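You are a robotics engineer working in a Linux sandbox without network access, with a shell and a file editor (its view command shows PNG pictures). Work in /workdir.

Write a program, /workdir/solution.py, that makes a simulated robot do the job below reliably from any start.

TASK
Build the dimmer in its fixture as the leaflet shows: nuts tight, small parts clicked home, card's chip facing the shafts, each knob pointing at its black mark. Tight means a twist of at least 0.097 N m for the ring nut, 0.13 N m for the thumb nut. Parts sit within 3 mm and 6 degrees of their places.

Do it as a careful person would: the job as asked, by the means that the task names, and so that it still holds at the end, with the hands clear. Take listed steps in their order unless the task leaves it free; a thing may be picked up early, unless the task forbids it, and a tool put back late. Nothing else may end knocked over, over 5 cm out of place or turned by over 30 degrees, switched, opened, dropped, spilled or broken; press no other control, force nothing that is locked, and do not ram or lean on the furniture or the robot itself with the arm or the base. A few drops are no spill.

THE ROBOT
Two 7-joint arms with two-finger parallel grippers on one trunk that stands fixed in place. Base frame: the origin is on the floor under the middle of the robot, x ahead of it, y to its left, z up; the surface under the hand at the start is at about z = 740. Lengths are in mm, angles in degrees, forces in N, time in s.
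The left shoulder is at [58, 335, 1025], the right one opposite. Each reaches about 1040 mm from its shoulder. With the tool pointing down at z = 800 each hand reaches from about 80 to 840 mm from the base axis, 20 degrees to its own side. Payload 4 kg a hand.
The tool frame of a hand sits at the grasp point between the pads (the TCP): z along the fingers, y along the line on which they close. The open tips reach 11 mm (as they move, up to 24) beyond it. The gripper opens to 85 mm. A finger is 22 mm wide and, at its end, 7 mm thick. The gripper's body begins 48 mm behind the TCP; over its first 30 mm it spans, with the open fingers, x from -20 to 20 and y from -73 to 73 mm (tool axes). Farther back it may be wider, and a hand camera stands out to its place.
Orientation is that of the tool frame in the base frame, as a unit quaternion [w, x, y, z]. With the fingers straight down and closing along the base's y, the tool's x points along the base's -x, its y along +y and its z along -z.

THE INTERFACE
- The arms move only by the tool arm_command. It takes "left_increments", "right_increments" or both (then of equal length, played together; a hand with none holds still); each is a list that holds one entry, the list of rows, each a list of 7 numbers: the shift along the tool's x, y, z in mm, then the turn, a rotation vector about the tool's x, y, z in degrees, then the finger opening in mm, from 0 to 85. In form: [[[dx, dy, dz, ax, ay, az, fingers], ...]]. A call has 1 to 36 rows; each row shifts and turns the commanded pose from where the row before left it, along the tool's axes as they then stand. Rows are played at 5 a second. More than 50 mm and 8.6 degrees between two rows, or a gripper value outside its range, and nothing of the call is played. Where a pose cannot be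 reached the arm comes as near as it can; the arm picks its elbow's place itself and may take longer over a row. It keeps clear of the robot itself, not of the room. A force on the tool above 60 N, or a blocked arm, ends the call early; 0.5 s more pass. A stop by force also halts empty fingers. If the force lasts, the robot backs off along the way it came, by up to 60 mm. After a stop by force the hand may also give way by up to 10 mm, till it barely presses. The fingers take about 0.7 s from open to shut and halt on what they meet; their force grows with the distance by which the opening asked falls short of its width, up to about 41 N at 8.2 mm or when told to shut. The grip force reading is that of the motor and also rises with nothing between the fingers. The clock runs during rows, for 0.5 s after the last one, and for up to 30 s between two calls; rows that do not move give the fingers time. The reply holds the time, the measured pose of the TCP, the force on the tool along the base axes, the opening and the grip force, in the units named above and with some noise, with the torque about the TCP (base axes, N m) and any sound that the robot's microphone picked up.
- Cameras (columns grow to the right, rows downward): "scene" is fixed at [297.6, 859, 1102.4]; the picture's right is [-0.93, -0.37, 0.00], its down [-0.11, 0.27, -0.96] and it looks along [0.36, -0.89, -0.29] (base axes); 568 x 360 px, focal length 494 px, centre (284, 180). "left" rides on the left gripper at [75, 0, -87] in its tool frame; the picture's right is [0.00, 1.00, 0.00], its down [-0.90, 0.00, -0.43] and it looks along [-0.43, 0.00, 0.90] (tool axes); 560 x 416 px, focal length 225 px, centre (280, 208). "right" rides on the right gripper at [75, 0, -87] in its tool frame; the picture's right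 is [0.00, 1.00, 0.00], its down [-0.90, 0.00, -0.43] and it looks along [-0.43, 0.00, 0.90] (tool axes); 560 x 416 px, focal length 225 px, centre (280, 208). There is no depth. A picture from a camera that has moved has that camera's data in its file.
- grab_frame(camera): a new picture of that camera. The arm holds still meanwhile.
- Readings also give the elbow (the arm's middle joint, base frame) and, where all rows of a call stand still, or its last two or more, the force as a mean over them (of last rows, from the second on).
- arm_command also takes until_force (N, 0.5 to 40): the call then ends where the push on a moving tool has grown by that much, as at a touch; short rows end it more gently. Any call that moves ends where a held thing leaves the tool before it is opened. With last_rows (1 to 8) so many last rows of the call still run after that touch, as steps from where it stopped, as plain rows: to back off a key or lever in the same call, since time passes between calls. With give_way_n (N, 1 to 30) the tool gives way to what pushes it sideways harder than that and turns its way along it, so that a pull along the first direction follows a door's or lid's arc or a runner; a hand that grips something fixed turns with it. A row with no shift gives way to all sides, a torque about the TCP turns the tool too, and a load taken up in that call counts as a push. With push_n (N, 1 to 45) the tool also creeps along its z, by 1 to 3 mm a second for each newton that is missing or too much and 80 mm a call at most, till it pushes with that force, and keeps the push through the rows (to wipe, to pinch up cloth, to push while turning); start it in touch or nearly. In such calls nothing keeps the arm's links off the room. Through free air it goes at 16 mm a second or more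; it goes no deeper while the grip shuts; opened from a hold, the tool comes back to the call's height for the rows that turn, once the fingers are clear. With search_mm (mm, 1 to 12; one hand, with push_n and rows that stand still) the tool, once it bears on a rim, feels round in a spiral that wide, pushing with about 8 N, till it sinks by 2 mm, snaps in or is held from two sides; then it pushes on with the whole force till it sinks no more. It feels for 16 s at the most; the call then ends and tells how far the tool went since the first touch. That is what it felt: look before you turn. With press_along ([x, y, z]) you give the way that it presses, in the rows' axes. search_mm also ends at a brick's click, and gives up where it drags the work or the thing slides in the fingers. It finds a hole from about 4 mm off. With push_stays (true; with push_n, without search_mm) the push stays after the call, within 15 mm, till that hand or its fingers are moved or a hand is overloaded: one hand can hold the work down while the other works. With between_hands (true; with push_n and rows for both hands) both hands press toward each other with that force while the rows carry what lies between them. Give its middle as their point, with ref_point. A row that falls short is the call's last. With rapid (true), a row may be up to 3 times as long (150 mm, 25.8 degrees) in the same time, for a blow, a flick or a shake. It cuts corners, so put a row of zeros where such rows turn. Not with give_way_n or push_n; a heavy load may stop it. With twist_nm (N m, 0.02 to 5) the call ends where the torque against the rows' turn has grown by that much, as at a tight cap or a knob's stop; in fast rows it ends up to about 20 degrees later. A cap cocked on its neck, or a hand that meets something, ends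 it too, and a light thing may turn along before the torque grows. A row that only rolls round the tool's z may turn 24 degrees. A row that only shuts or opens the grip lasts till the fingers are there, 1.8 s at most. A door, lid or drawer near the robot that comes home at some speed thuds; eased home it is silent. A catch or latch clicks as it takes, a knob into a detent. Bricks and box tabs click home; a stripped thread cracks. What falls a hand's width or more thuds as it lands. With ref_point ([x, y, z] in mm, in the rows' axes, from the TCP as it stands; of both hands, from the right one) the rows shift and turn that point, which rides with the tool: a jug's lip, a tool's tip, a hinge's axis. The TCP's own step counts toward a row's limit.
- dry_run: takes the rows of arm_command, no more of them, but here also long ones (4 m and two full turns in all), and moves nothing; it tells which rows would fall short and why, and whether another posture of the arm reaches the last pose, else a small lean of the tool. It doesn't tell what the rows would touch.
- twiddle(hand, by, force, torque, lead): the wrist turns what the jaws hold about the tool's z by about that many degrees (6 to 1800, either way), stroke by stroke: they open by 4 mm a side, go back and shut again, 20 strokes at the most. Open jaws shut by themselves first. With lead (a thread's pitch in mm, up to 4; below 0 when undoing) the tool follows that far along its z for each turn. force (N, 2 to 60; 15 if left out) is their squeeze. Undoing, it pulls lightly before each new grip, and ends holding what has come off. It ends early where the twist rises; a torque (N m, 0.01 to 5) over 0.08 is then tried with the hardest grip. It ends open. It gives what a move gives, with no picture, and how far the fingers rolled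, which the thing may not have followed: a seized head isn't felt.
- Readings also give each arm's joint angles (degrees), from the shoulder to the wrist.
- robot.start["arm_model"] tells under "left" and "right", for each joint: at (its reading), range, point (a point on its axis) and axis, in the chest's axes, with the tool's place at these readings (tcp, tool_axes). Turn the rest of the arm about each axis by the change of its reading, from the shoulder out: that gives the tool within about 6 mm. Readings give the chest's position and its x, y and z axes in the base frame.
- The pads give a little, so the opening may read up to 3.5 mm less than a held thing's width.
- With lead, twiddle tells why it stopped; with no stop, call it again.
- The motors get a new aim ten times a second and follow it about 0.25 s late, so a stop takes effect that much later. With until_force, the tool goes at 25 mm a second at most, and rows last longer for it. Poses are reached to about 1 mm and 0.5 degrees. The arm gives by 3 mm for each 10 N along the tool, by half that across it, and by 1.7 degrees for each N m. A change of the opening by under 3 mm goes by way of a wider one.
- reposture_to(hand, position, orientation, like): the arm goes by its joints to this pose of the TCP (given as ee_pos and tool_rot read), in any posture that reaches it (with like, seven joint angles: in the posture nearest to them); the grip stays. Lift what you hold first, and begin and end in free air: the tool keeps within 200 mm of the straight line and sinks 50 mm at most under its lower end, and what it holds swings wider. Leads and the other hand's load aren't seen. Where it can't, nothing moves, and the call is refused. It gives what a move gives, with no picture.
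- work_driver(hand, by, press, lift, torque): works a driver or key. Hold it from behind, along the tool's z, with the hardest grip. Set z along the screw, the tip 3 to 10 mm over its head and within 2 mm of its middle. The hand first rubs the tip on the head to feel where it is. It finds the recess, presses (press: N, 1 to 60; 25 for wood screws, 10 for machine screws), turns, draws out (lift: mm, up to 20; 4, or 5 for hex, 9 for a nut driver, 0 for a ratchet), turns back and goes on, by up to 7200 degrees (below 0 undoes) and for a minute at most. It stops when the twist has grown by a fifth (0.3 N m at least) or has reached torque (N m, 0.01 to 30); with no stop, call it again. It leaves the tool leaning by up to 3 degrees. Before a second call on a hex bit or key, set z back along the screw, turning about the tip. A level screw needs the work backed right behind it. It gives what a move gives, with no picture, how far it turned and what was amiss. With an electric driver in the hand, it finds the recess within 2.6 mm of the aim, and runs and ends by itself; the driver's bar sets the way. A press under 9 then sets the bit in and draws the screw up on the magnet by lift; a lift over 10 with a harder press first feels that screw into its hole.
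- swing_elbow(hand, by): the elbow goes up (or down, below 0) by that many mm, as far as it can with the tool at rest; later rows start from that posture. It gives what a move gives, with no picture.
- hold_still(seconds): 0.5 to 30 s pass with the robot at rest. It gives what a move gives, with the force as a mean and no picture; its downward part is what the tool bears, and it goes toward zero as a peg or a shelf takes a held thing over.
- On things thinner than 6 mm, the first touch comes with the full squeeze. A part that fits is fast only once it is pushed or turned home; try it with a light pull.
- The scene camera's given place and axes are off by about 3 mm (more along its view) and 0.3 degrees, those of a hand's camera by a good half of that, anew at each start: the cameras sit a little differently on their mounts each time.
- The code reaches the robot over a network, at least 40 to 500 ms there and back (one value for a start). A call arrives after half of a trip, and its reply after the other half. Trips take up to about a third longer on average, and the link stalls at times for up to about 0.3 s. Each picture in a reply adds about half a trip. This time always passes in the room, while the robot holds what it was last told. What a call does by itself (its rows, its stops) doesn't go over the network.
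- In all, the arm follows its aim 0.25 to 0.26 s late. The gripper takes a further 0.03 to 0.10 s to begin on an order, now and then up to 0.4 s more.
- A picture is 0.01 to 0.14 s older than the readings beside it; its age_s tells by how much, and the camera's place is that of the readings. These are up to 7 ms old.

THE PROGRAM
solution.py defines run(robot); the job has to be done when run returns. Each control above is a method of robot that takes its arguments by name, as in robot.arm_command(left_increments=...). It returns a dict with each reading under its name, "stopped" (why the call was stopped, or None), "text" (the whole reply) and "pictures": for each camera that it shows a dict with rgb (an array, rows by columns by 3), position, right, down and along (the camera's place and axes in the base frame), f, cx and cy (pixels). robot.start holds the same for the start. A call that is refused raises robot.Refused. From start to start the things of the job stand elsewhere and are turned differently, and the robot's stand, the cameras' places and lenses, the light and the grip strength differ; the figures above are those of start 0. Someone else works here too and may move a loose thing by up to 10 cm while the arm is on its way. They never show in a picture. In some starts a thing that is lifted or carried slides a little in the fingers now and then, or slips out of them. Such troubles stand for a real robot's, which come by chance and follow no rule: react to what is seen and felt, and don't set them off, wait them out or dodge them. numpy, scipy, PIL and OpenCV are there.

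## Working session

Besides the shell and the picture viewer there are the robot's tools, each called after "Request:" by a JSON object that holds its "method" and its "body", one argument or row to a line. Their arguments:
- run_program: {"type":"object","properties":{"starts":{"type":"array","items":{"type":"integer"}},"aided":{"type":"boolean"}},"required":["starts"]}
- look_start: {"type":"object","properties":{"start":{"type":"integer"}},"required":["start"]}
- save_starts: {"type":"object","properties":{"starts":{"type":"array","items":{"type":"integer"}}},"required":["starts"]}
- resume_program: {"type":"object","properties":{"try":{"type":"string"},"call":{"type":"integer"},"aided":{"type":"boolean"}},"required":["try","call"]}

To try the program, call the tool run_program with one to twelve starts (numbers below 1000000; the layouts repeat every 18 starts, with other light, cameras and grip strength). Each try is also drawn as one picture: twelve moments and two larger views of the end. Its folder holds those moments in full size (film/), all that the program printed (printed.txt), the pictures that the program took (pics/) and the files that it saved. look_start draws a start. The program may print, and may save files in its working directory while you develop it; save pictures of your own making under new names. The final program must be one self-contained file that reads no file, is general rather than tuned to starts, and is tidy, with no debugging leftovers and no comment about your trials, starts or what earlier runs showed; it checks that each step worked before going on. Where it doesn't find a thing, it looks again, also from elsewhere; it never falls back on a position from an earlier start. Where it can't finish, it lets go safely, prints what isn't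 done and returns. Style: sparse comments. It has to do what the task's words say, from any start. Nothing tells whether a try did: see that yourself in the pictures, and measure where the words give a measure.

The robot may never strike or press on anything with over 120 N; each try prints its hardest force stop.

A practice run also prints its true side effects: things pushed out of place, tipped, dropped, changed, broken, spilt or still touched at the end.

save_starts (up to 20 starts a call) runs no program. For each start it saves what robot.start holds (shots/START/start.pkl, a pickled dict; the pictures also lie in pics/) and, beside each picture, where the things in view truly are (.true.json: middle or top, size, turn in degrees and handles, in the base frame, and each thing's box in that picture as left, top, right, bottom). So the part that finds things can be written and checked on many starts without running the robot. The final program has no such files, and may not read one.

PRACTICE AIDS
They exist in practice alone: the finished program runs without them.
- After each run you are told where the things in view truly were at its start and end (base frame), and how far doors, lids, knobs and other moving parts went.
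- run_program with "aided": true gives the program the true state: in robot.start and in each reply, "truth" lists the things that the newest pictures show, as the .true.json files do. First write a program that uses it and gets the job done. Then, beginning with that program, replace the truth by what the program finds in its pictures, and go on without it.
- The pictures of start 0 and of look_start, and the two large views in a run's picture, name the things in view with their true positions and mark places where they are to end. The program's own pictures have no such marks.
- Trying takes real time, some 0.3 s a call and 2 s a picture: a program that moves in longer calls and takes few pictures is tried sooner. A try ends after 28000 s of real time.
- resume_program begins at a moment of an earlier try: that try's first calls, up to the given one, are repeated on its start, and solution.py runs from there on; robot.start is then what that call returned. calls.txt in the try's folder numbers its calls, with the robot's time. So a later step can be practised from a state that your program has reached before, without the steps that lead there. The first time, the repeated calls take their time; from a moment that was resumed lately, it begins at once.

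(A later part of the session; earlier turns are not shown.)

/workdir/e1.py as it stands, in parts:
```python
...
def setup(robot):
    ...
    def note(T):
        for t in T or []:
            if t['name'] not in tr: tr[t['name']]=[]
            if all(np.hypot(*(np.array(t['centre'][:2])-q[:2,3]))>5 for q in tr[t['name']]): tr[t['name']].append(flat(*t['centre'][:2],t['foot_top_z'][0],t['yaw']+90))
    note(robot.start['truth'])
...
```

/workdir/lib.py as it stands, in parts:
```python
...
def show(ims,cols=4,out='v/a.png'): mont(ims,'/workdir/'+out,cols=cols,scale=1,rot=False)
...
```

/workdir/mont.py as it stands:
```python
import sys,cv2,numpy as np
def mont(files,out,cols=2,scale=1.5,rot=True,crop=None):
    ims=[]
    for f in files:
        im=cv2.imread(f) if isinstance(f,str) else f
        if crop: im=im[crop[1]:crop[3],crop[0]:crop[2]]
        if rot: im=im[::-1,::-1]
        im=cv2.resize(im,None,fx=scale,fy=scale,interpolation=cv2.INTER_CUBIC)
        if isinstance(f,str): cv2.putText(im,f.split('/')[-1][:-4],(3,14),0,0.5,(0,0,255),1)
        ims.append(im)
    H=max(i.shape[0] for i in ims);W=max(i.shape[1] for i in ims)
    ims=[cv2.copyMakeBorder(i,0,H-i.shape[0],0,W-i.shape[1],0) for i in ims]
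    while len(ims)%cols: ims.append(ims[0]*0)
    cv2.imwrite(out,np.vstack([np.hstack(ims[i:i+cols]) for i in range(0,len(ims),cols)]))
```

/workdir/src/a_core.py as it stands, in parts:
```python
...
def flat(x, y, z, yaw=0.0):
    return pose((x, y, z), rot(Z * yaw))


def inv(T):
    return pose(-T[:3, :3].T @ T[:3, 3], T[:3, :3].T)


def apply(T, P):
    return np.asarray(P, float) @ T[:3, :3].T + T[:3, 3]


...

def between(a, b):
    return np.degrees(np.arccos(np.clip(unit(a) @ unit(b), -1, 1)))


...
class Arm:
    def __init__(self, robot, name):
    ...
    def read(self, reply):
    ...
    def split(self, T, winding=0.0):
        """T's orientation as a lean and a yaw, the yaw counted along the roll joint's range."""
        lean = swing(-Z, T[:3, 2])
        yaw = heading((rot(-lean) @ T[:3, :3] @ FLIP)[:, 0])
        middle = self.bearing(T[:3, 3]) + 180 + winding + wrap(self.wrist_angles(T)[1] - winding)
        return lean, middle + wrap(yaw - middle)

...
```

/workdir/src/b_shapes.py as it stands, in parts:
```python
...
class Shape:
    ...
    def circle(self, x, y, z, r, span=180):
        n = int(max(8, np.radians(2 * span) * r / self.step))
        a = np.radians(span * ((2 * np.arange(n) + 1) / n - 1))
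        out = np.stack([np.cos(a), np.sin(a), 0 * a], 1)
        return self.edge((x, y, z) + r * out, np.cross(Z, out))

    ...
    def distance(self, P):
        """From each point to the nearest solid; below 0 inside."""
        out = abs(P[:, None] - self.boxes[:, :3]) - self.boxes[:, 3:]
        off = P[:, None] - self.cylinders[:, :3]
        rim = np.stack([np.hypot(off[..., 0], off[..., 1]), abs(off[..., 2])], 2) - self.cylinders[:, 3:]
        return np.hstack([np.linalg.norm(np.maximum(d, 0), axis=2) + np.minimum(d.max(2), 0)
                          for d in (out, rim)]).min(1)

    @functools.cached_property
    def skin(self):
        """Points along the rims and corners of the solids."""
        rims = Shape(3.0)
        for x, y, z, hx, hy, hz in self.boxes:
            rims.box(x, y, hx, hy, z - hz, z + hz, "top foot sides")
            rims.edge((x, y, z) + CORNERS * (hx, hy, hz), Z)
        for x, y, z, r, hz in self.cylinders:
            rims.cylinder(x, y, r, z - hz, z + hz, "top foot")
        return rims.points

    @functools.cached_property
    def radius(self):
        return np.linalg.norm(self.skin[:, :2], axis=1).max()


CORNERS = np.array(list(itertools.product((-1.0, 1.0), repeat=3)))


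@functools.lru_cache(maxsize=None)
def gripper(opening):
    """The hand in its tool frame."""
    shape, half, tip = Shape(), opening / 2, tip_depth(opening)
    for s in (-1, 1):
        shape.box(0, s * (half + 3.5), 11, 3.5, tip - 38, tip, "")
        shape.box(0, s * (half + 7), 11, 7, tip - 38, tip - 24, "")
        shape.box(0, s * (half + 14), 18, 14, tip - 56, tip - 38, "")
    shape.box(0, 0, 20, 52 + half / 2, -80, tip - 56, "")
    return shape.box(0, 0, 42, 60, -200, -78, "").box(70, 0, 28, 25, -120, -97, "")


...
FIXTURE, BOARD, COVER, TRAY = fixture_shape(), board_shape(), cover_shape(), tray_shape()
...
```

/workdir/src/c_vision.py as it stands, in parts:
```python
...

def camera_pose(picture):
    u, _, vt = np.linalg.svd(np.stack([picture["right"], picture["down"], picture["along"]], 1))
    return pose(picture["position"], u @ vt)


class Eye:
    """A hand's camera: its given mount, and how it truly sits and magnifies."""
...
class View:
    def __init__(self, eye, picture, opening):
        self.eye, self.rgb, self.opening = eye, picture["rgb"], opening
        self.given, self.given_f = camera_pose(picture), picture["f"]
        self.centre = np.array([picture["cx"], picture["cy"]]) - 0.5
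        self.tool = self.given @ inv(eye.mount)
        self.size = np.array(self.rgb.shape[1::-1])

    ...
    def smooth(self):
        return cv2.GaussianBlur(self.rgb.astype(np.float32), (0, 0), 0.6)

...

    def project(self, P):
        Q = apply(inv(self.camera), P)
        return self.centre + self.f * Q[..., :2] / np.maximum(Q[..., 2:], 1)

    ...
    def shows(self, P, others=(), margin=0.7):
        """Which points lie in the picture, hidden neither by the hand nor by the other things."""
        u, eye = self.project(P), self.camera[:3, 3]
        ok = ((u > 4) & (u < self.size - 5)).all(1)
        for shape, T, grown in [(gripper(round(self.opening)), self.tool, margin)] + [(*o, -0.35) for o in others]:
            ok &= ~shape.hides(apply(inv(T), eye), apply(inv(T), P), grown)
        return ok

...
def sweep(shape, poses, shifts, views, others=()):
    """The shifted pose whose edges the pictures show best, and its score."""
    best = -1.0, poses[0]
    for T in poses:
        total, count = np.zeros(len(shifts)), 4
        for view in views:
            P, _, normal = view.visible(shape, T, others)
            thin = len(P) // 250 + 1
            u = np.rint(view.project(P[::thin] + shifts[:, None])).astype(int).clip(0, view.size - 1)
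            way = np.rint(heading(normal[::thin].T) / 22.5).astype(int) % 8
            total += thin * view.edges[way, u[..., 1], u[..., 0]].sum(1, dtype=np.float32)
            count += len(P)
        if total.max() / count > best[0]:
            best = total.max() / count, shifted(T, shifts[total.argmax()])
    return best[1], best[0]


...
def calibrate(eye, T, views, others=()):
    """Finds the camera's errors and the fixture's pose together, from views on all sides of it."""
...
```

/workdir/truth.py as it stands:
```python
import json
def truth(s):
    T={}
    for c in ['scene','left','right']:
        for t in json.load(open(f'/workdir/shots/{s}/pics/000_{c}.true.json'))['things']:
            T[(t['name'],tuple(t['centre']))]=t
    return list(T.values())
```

View /workdir/v/a.png

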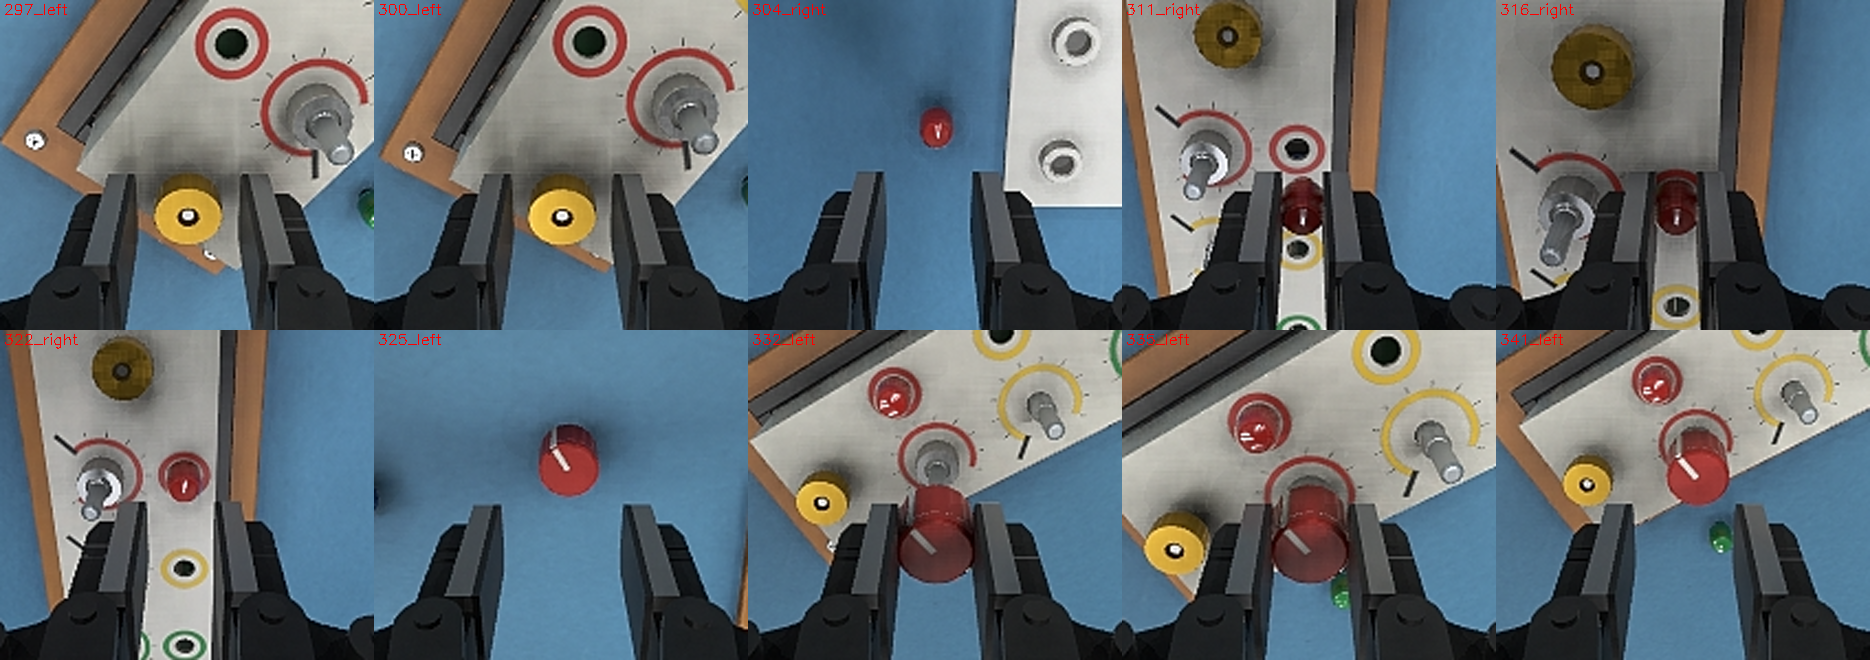

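```bash
cd /workdir
cat > survey.py <<'EOF'
from lib import *
from truth import truth
STARTS=(0,1,2,3,5,6,9,11,13,14,16,17)
def load(s):
    L=pickle.load(open(f'/workdir/runs/005_start{s}/log.pkl','rb')); tr={}
    for t in truth(s)+[t for l in L for t in l['truth'] or []]: tr[(t['name'],tuple(np.round(np.array(t['centre'][:2])/4)))]=t
    tr=list(tr.values())
    c=[t for t in tr if t['name']=='red driver card'][0]['centre']; F=flat(c[0]-24,c[1]+225,740); V=[]
    for h in ('left','right'):
        ls=[l for l in L if l['h']==h]
        eye=Eye(ls[0]['pic'],ls[0]['now']); eye.mounts=[inv(l['now'])@camera_pose(l['pic']) for l in ls]
        W=[View(eye,l['pic'],l['w']) for l in ls]
        for v,l in zip(W,ls): v.tag=l['tag']; v.h=h
        C=[v for v in W if v.tag=='cal']; calibrate(eye,F,C); V+=W
    return V,tr,F
EOF
cat > t3.py <<'EOF'
from survey import *
import collections
S=collections.defaultdict(list); crops=collections.defaultdict(list)
for s in STARTS:
    V,tr,F=load(s); tabs=[]
    for v in V:
        hsv=cv2.cvtColor(v.rgb,cv2.COLOR_RGB2HSV); m=(hsv[...,0]>92)&(hsv[...,0]<110)&(hsv[...,1]>70)&(hsv[...,2]>60)
        tab=np.median(v.rgb[m],0); tabs.append(tab); lt=np.log(tab+8)
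        px=np.log(v.smooth[m][::200]+8)-lt; S['table']+=list(px)
        for t in tr:
            n=t['name']
            if not any(k in n for k in('knob','lens','nut','relay')) or 'box' in n: continue
            r,z={'kno':(6,18),'len':(2.5,12),'rel':(4,18)}.get(n.split()[-1][:3],(5.7,9) if 'ring' in n else (5.7,12))
            a=np.arange(6); P=np.array([*t['centre'][:2],t['foot_top_z'][0]+z])+r*np.stack([np.cos(a),np.sin(a),0*a],1)
            if v.shows(P,[(COVER,flat(*c['centre'][:2],740,c['yaw']+90)) for c in tr if c['name']=='dimmer cover']).all():
                u=v.project(P).round().astype(int); S[n]+=list(np.log(v.smooth[u[:,1],u[:,0]]+8)-lt)
                c=u.mean(0).astype(int)
                if v.tag!='cal' and 16<c[0]<544 and 16<c[1]<400: crops[n].append(v.rgb[c[1]-16:c[1]+16,c[0]-16:c[0]+16,::-1])
    print(s,np.min(tabs,0),np.max(tabs,0))
im=np.full((900,900,3),255,np.uint8); cols={'table':(200,200,0),'red':(0,0,255),'yel':(0,200,230),'gre':(0,160,0),'blu':(255,0,0),'rin':(90,90,90),'thu':(0,90,150)}
for n,p in S.items():
    p=np.array(p); a,b=p[:,0]-p[:,1],p[:,2]-p[:,1]; print(n,len(p),np.percentile(a,[3,50,97]),np.percentile(b,[3,50,97]),np.percentile(p[:,1],[3,50,97]))
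    for x,y in zip(a,b): cv2.circle(im,(int(300+x*220),int(250-y*220)),1,cols.get(n,cols.get(n[:3])),-1)
for k in np.arange(-2.5,2.6,.5): cv2.putText(im,str(k),(int(300+k*220),12),0,.4,0); cv2.putText(im,str(k),(0,int(250-k*220)),0,.4,0)
rows=[]
for n in sorted(crops):
    c=crops[n][::max(1,len(crops[n])//14)][:14]; rows.append(np.hstack(c+[c[0]*0]*(14-len(c))))
show([im,cv2.resize(np.vstack(rows),None,fx=2.3,fy=2.3,interpolation=cv2.INTER_CUBIC)],2)
EOF
python t3.py
```

```text
0 [ 92. 138. 168.] [118. 176. 219.]
1 [ 67. 104. 131.] [ 79. 126. 158.]
2 [ 76. 117. 148.] [ 89. 134. 168.]
3 [ 66. 106. 133.] [ 88. 131. 161.]
5 [ 70. 107. 135.] [ 89. 137. 170.]
6 [ 71. 109. 135.] [ 94. 143. 174.]
9 [ 75. 112. 136.] [113. 162. 193.]
11 [ 69. 104. 125.] [ 79. 122. 150.]
13 [ 60.  91. 111.] [ 81. 121. 142.]
14 [ 69. 105. 133.] [ 86. 125. 156.]
16 [ 67. 104. 127.] [ 84. 129. 160.]
17 [ 74. 118. 145.] [ 94. 142. 173.]
table 74683 [-0.05  0.    0.08] [-0.03 -0.    0.13] [-0.31 -0.    0.12]
blue relay 234 [-0.18 -0.08  0.15] [0.18 0.31 0.35] [-0.31 -0.13  0.07]
ring nut 810 [0.2  0.36 0.39] [-0.22 -0.19 -0.1 ] [-0.3   0.4   0.73]
red knob 318 [0.53 1.2  1.43] [-0.3  -0.25 -0.2 ] [-0.69 -0.43  0.47]
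yellow lamp lens 270 [0.43 0.55 0.59] [-1.37 -1.09 -0.56] [-0.1   0.19  0.51]
green knob 390 [-0.42 -0.28  0.3 ] [-0.75 -0.66 -0.28] [0.01 0.16 0.56]
green lamp lens 300 [-0.56 -0.25  0.19] [-0.76 -0.61 -0.37] [-0.47 -0.04  0.36]
blue knob 186 [-0.1   0.07  0.34] [-0.15  0.27  0.35] [-0.25 -0.13  0.54]
thumb nut 186 [0.37 0.43 0.61] [-1.19 -0.86 -0.35] [-0.05  0.59  0.74]
yellow knob 120 [0.38 0.54 0.58] [-1.38 -1.08 -0.44] [0.35 0.42 0.54]
red lamp lens 252 [0.68 1.24 1.5 ] [-0.3  -0.22 -0.13] [-1.09 -0.7   0.31]
blue lamp lens 234 [-0.17  0.04  0.31] [-0.04  0.3   0.39] [-0.64 -0.34  0.42]
```

View /workdir/v/a.png

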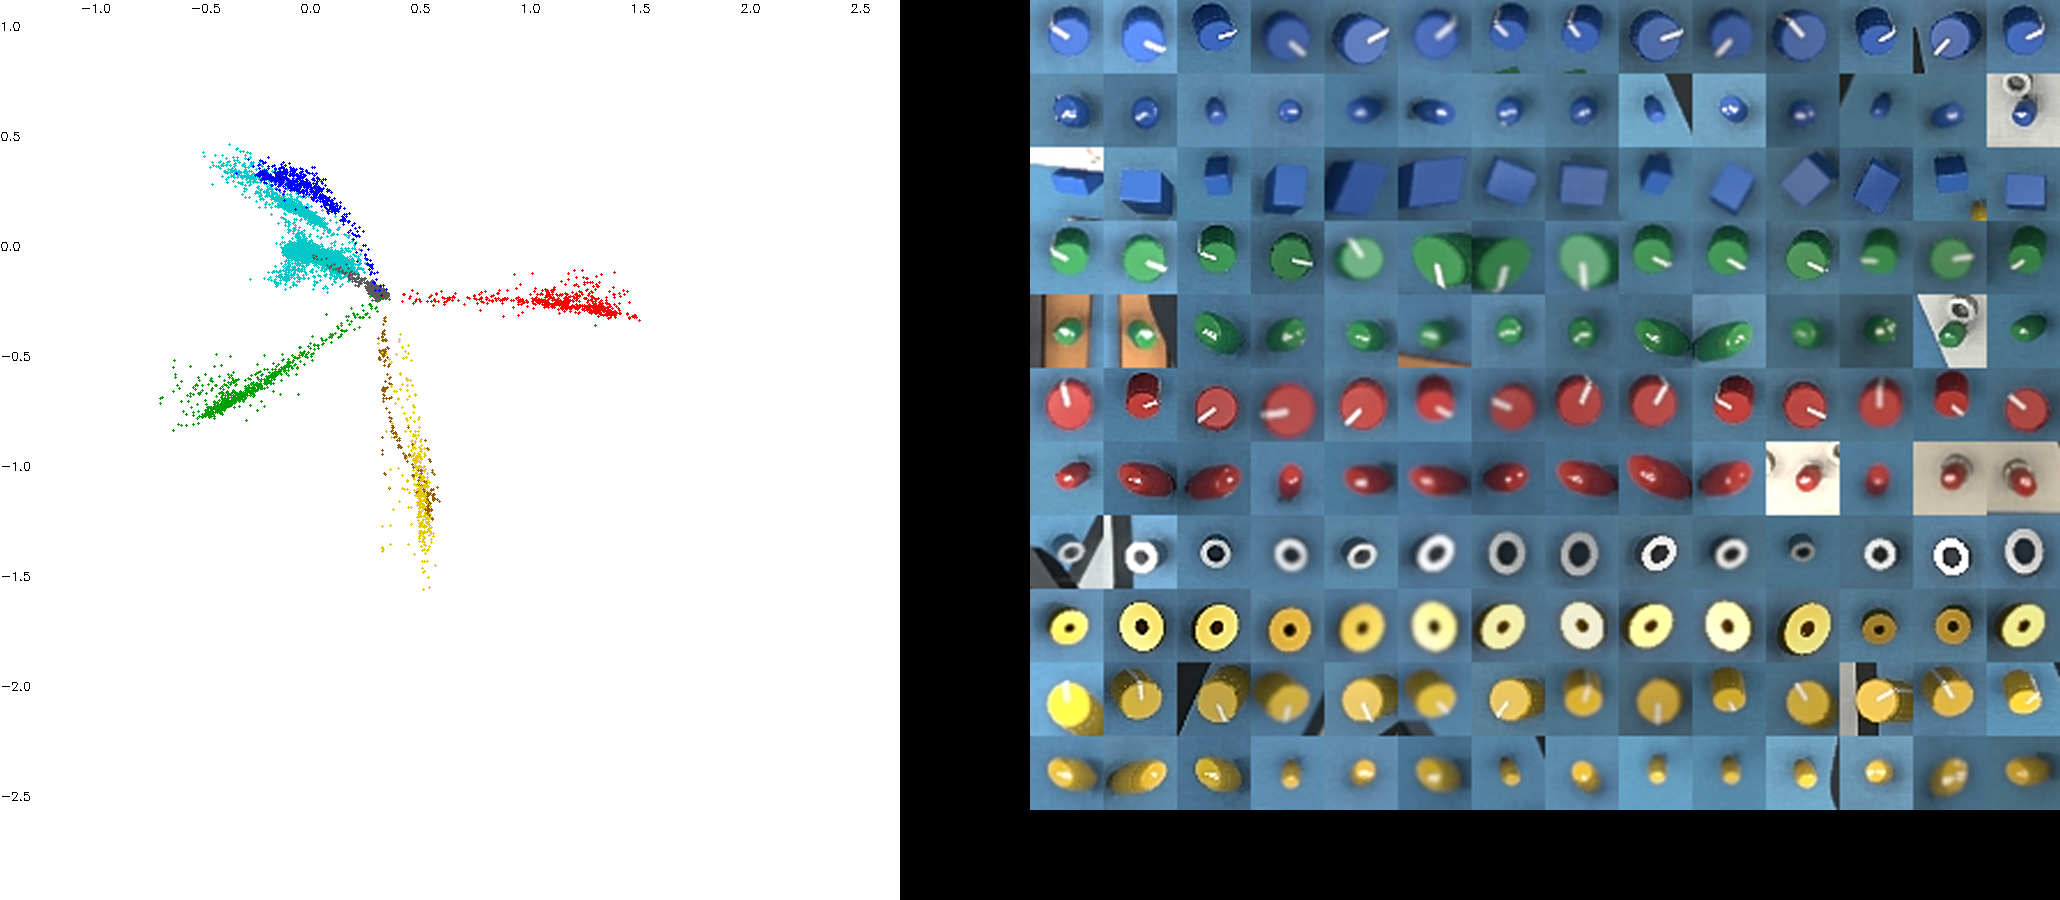

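```bash
cd /workdir && python - <<'EOF'
s=open('src/c_vision.py').read()
old=s[s.index("    @functools.cached_property\n    def edges"):s.index("    def project(self")]
new='''    @functools.cached_property
    def edges(self):
        """For eight directions, how clearly (0 to 255) an edge runs across it at each pixel."""
        gx, gy = (cv2.Sobel(self.smooth, cv2.CV_32F, k, 1 - k, scale=1 / 8) for k in (1, 0))
        xx, xy, yy = (gx * gx).sum(2), (gx * gy).sum(2), (gy * gy).sum(2)
        steep = [np.sqrt(np.maximum(xx * c * c + xy * 2 * c * s + yy * s * s, 0))
                 for c, s in around(np.arange(8) * 22.5)[:, :2].astype(np.float32)]
        return np.stack([cv2.GaussianBlur(255 * np.maximum(steep[k] - steep[k - 4], 0) / (steep[k] + 8), (0, 0), 0.8)
                         .astype(np.uint8) for k in range(8)])

    @functools.cached_property
    def labels(self):
        """The colour class of each pixel, with the light's cast taken from the blue bench."""
        r, g, b = cv2.split(np.log(self.smooth + 8))
        red, blue = r - g, b - g
        bench = (abs(red + 0.37) < 0.13) & (abs(blue - 0.21) < 0.1) & (g > 4.2)
        if bench.sum() > 3000:
            red, blue = red - 0.35 - np.median(red[bench]), blue + 0.21 - np.median(blue[bench])
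        hue, strength = np.degrees(np.arctan2(blue, red)), np.hypot(red, blue)
        labels = np.where(strength < 0.14, LABEL["pale"], 0).astype(np.uint8)
        for name, (low, high, least) in HUES.items():
            labels[((hue - low) % 360 < high - low) & (strength > least)] = LABEL[name]
        labels[(labels == LABEL["bench"]) & (blue > 0.37)] = LABEL["blue"]
        labels[self.smooth.max(2) < 42] = LABEL["dark"]
        for box in gripper(round(self.opening)).boxes[:-2] if self.on_hand else ():
            corners = self.project(apply(self.tool, box[:3] + CORNERS * (box[3:] + 0.5)))
            cv2.fillConvexPoly(labels, cv2.convexHull(np.rint(corners).astype(np.int32)), LABEL["hidden"])
        return labels

'''
s=s.replace(old,new)
s=s.replace('''def camera_pose(picture):''','''HUES = {"red": (-28, 35, 0.25), "orange": (-62, -28, 0.25), "yellow": (-108, -62, 0.14), "green": (-168, -108, 0.2),
        "blue": (95, 138, 0.3), "bench": (138, 185, 0.16)}
LABEL = {name: k for k, name in enumerate(["other", "pale", "dark", "hidden", *HUES])}


def camera_pose(picture):''',1)
s=s.replace('''    def __init__(self, eye, picture, opening):
        self.eye, self.rgb, self.opening = eye, picture["rgb"], opening
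''','''    def __init__(self, eye, picture, opening=None):
        self.eye, self.rgb, self.opening, self.on_hand = eye, picture["rgb"], opening, opening is not None
''')
s=s.replace('''        for shape, T, grown in [(gripper(round(self.opening)), self.tool, margin)] + [(*o, -0.35) for o in others]:
''','''        hand = [(gripper(round(self.opening)), self.tool, margin)] if self.on_hand else []
        for shape, T, grown in hand + [(*other, -0.35) for other in others]:
''')
s=s.replace("total += thin * view.edges[way, u[..., 1], u[..., 0]].sum(1, dtype=np.float32)","total += view.edges[way, u[..., 1], u[..., 0]].sum(1) * (thin / 255)")
open('src/c_vision.py','w').write(s)
s=open('src/a_core.py').read()
s=s.replace('''def between(a, b):''','''def around(angles):
    a = np.radians(angles)
    return np.stack([np.cos(a), np.sin(a), 0 * a], -1)


def between(a, b):''')
open('src/a_core.py','w').write(s)
s=open('src/b_shapes.py').read()
s=s.replace('''        a = np.radians(span * ((2 * np.arange(n) + 1) / n - 1))
        out = np.stack([np.cos(a), np.sin(a), 0 * a], 1)
''','''        out = around(span * ((2 * np.arange(n) + 1) / n - 1))
''')
open('src/b_shapes.py','w').write(s)
EOF
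cat > t4.py <<'EOF'
from survey import *
PAL=np.array([(255,0,255),(255,255,255),(0,0,0),(70,70,70),(0,0,255),(0,130,255),(0,230,255),(0,180,0),(255,0,0),(200,170,120)],np.uint8)
ims=[]
for s,idx in ((13,(0,1,3)),(1,(1,2,6))):
    V,tr,F=load(s)
    for i in idx: ims+=[PAL[V[i].labels]]
    for i in idx: ims+=[V[i].rgb[...,::-1]]
show(ims,3)
EOF
python t4.py
```

```text
(no output)
```

View /workdir/v/a.png

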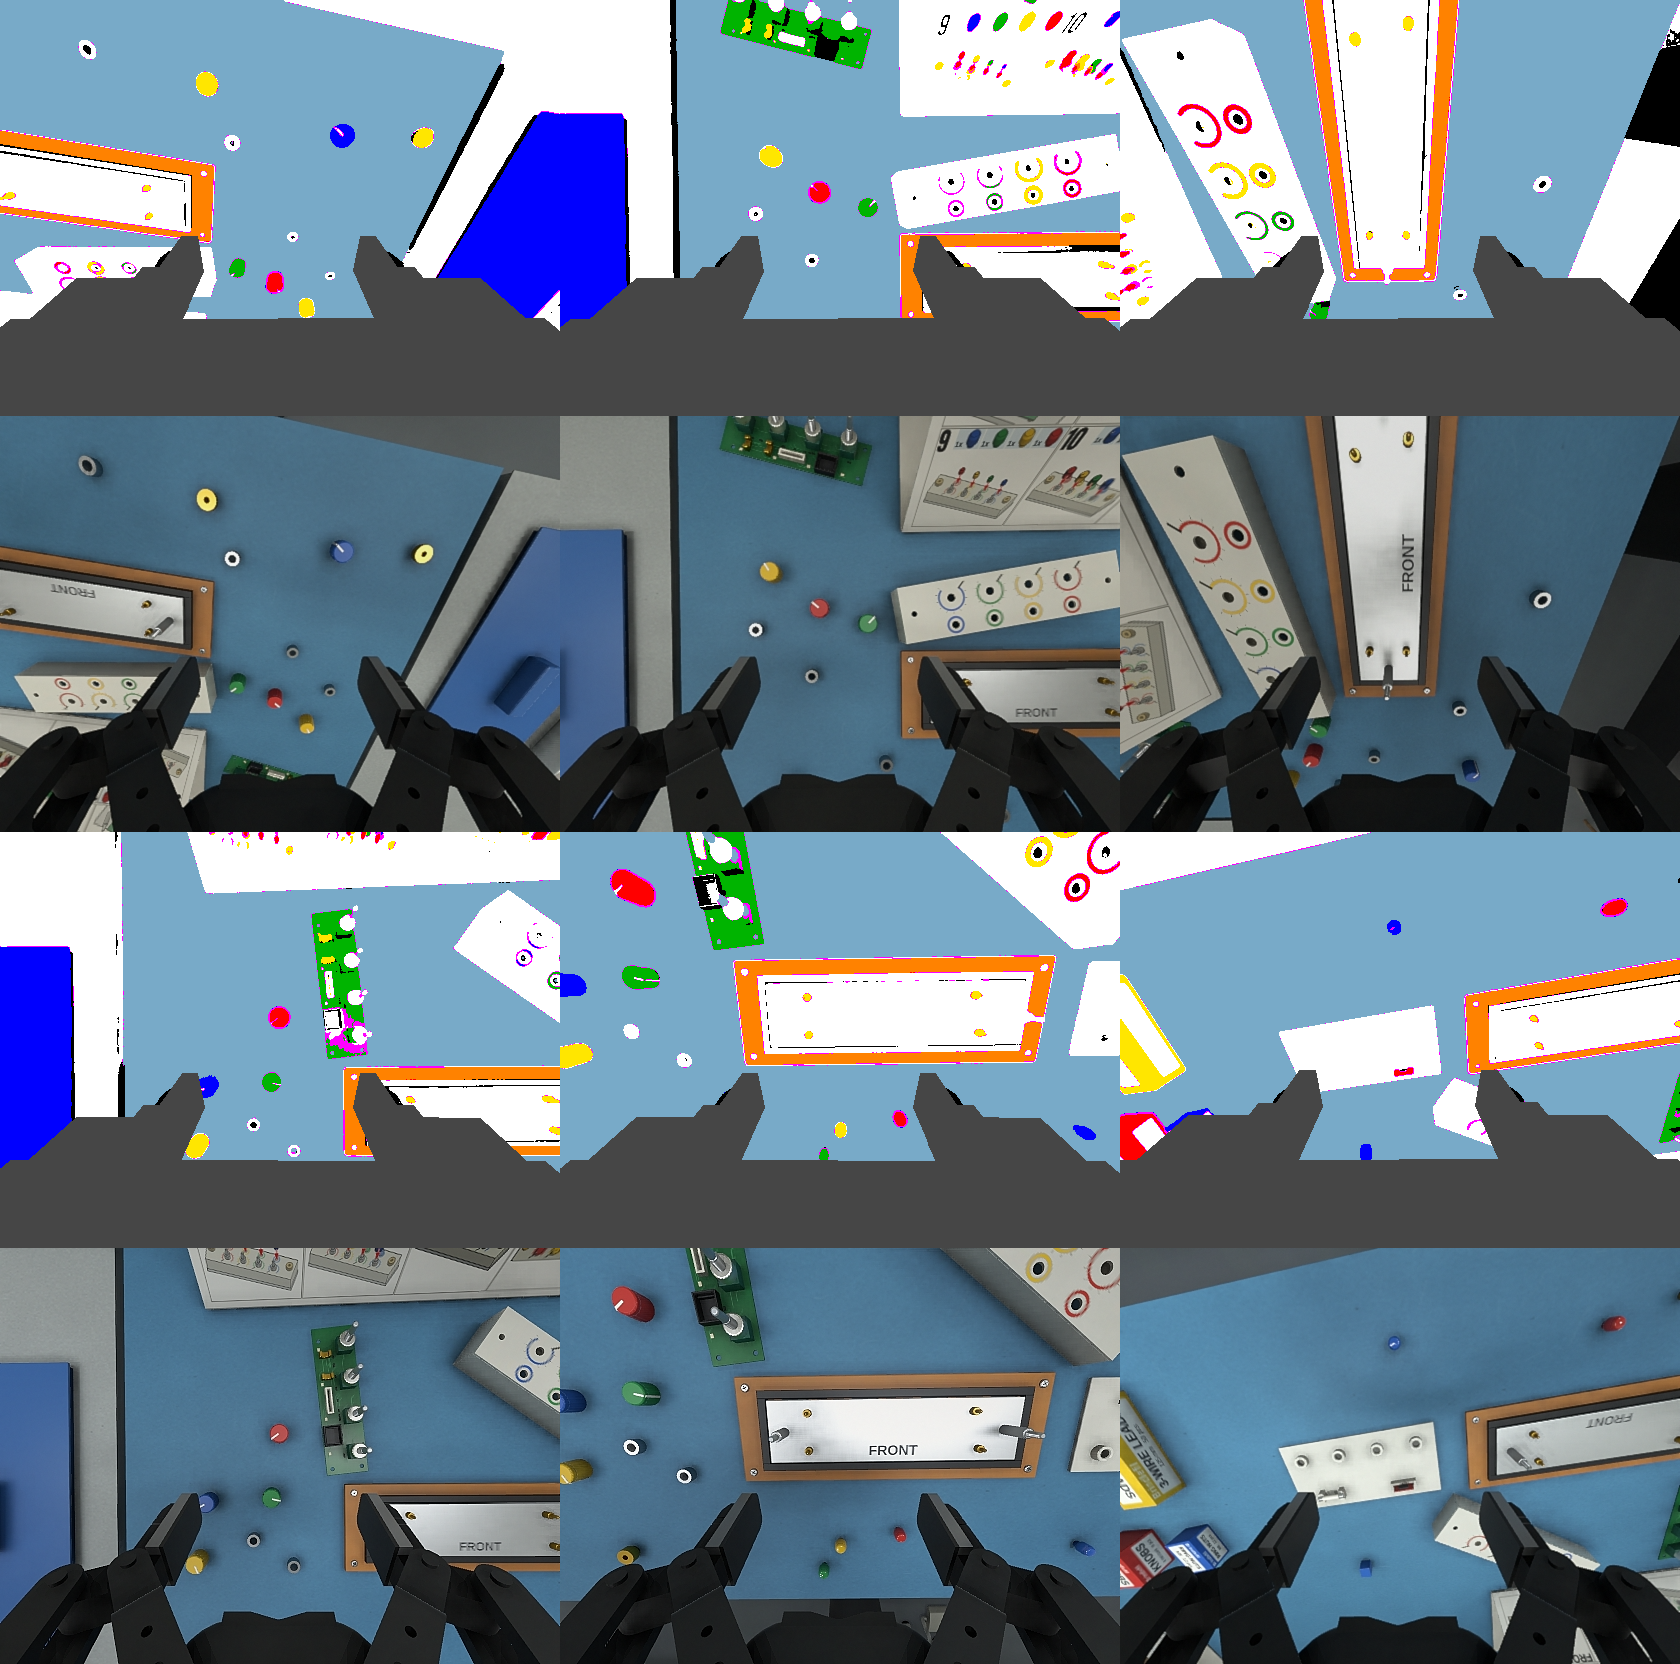

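```bash
cd /workdir && ls && cat build.py
```

```text
build.py
dev.py
e1.py
e2.py
e3.py
e4.py
g1.pkl
g1.py
g2.py
geo.py
lib.py
mont.py
old_collect.py
pics
pm.py
runs
shots
solution.py
src
start0
survey.py
t1.py
t2.py
t3.py
t4.py
truth.py
v
import glob,sys
# python build.py [dev files...]  -> solution.py ; without arguments the final program
src=''.join(open(f).read() for f in sorted(glob.glob('/workdir/src/[a-y]*.py')))
if len(sys.argv)>1: src+='\n'+open('/workdir/src/z_dev.py').read()+''.join('\n'+open(f).read() for f in sys.argv[1:])
open('/workdir/solution.py','w').write(src); compile(src,'solution.py','exec')
```

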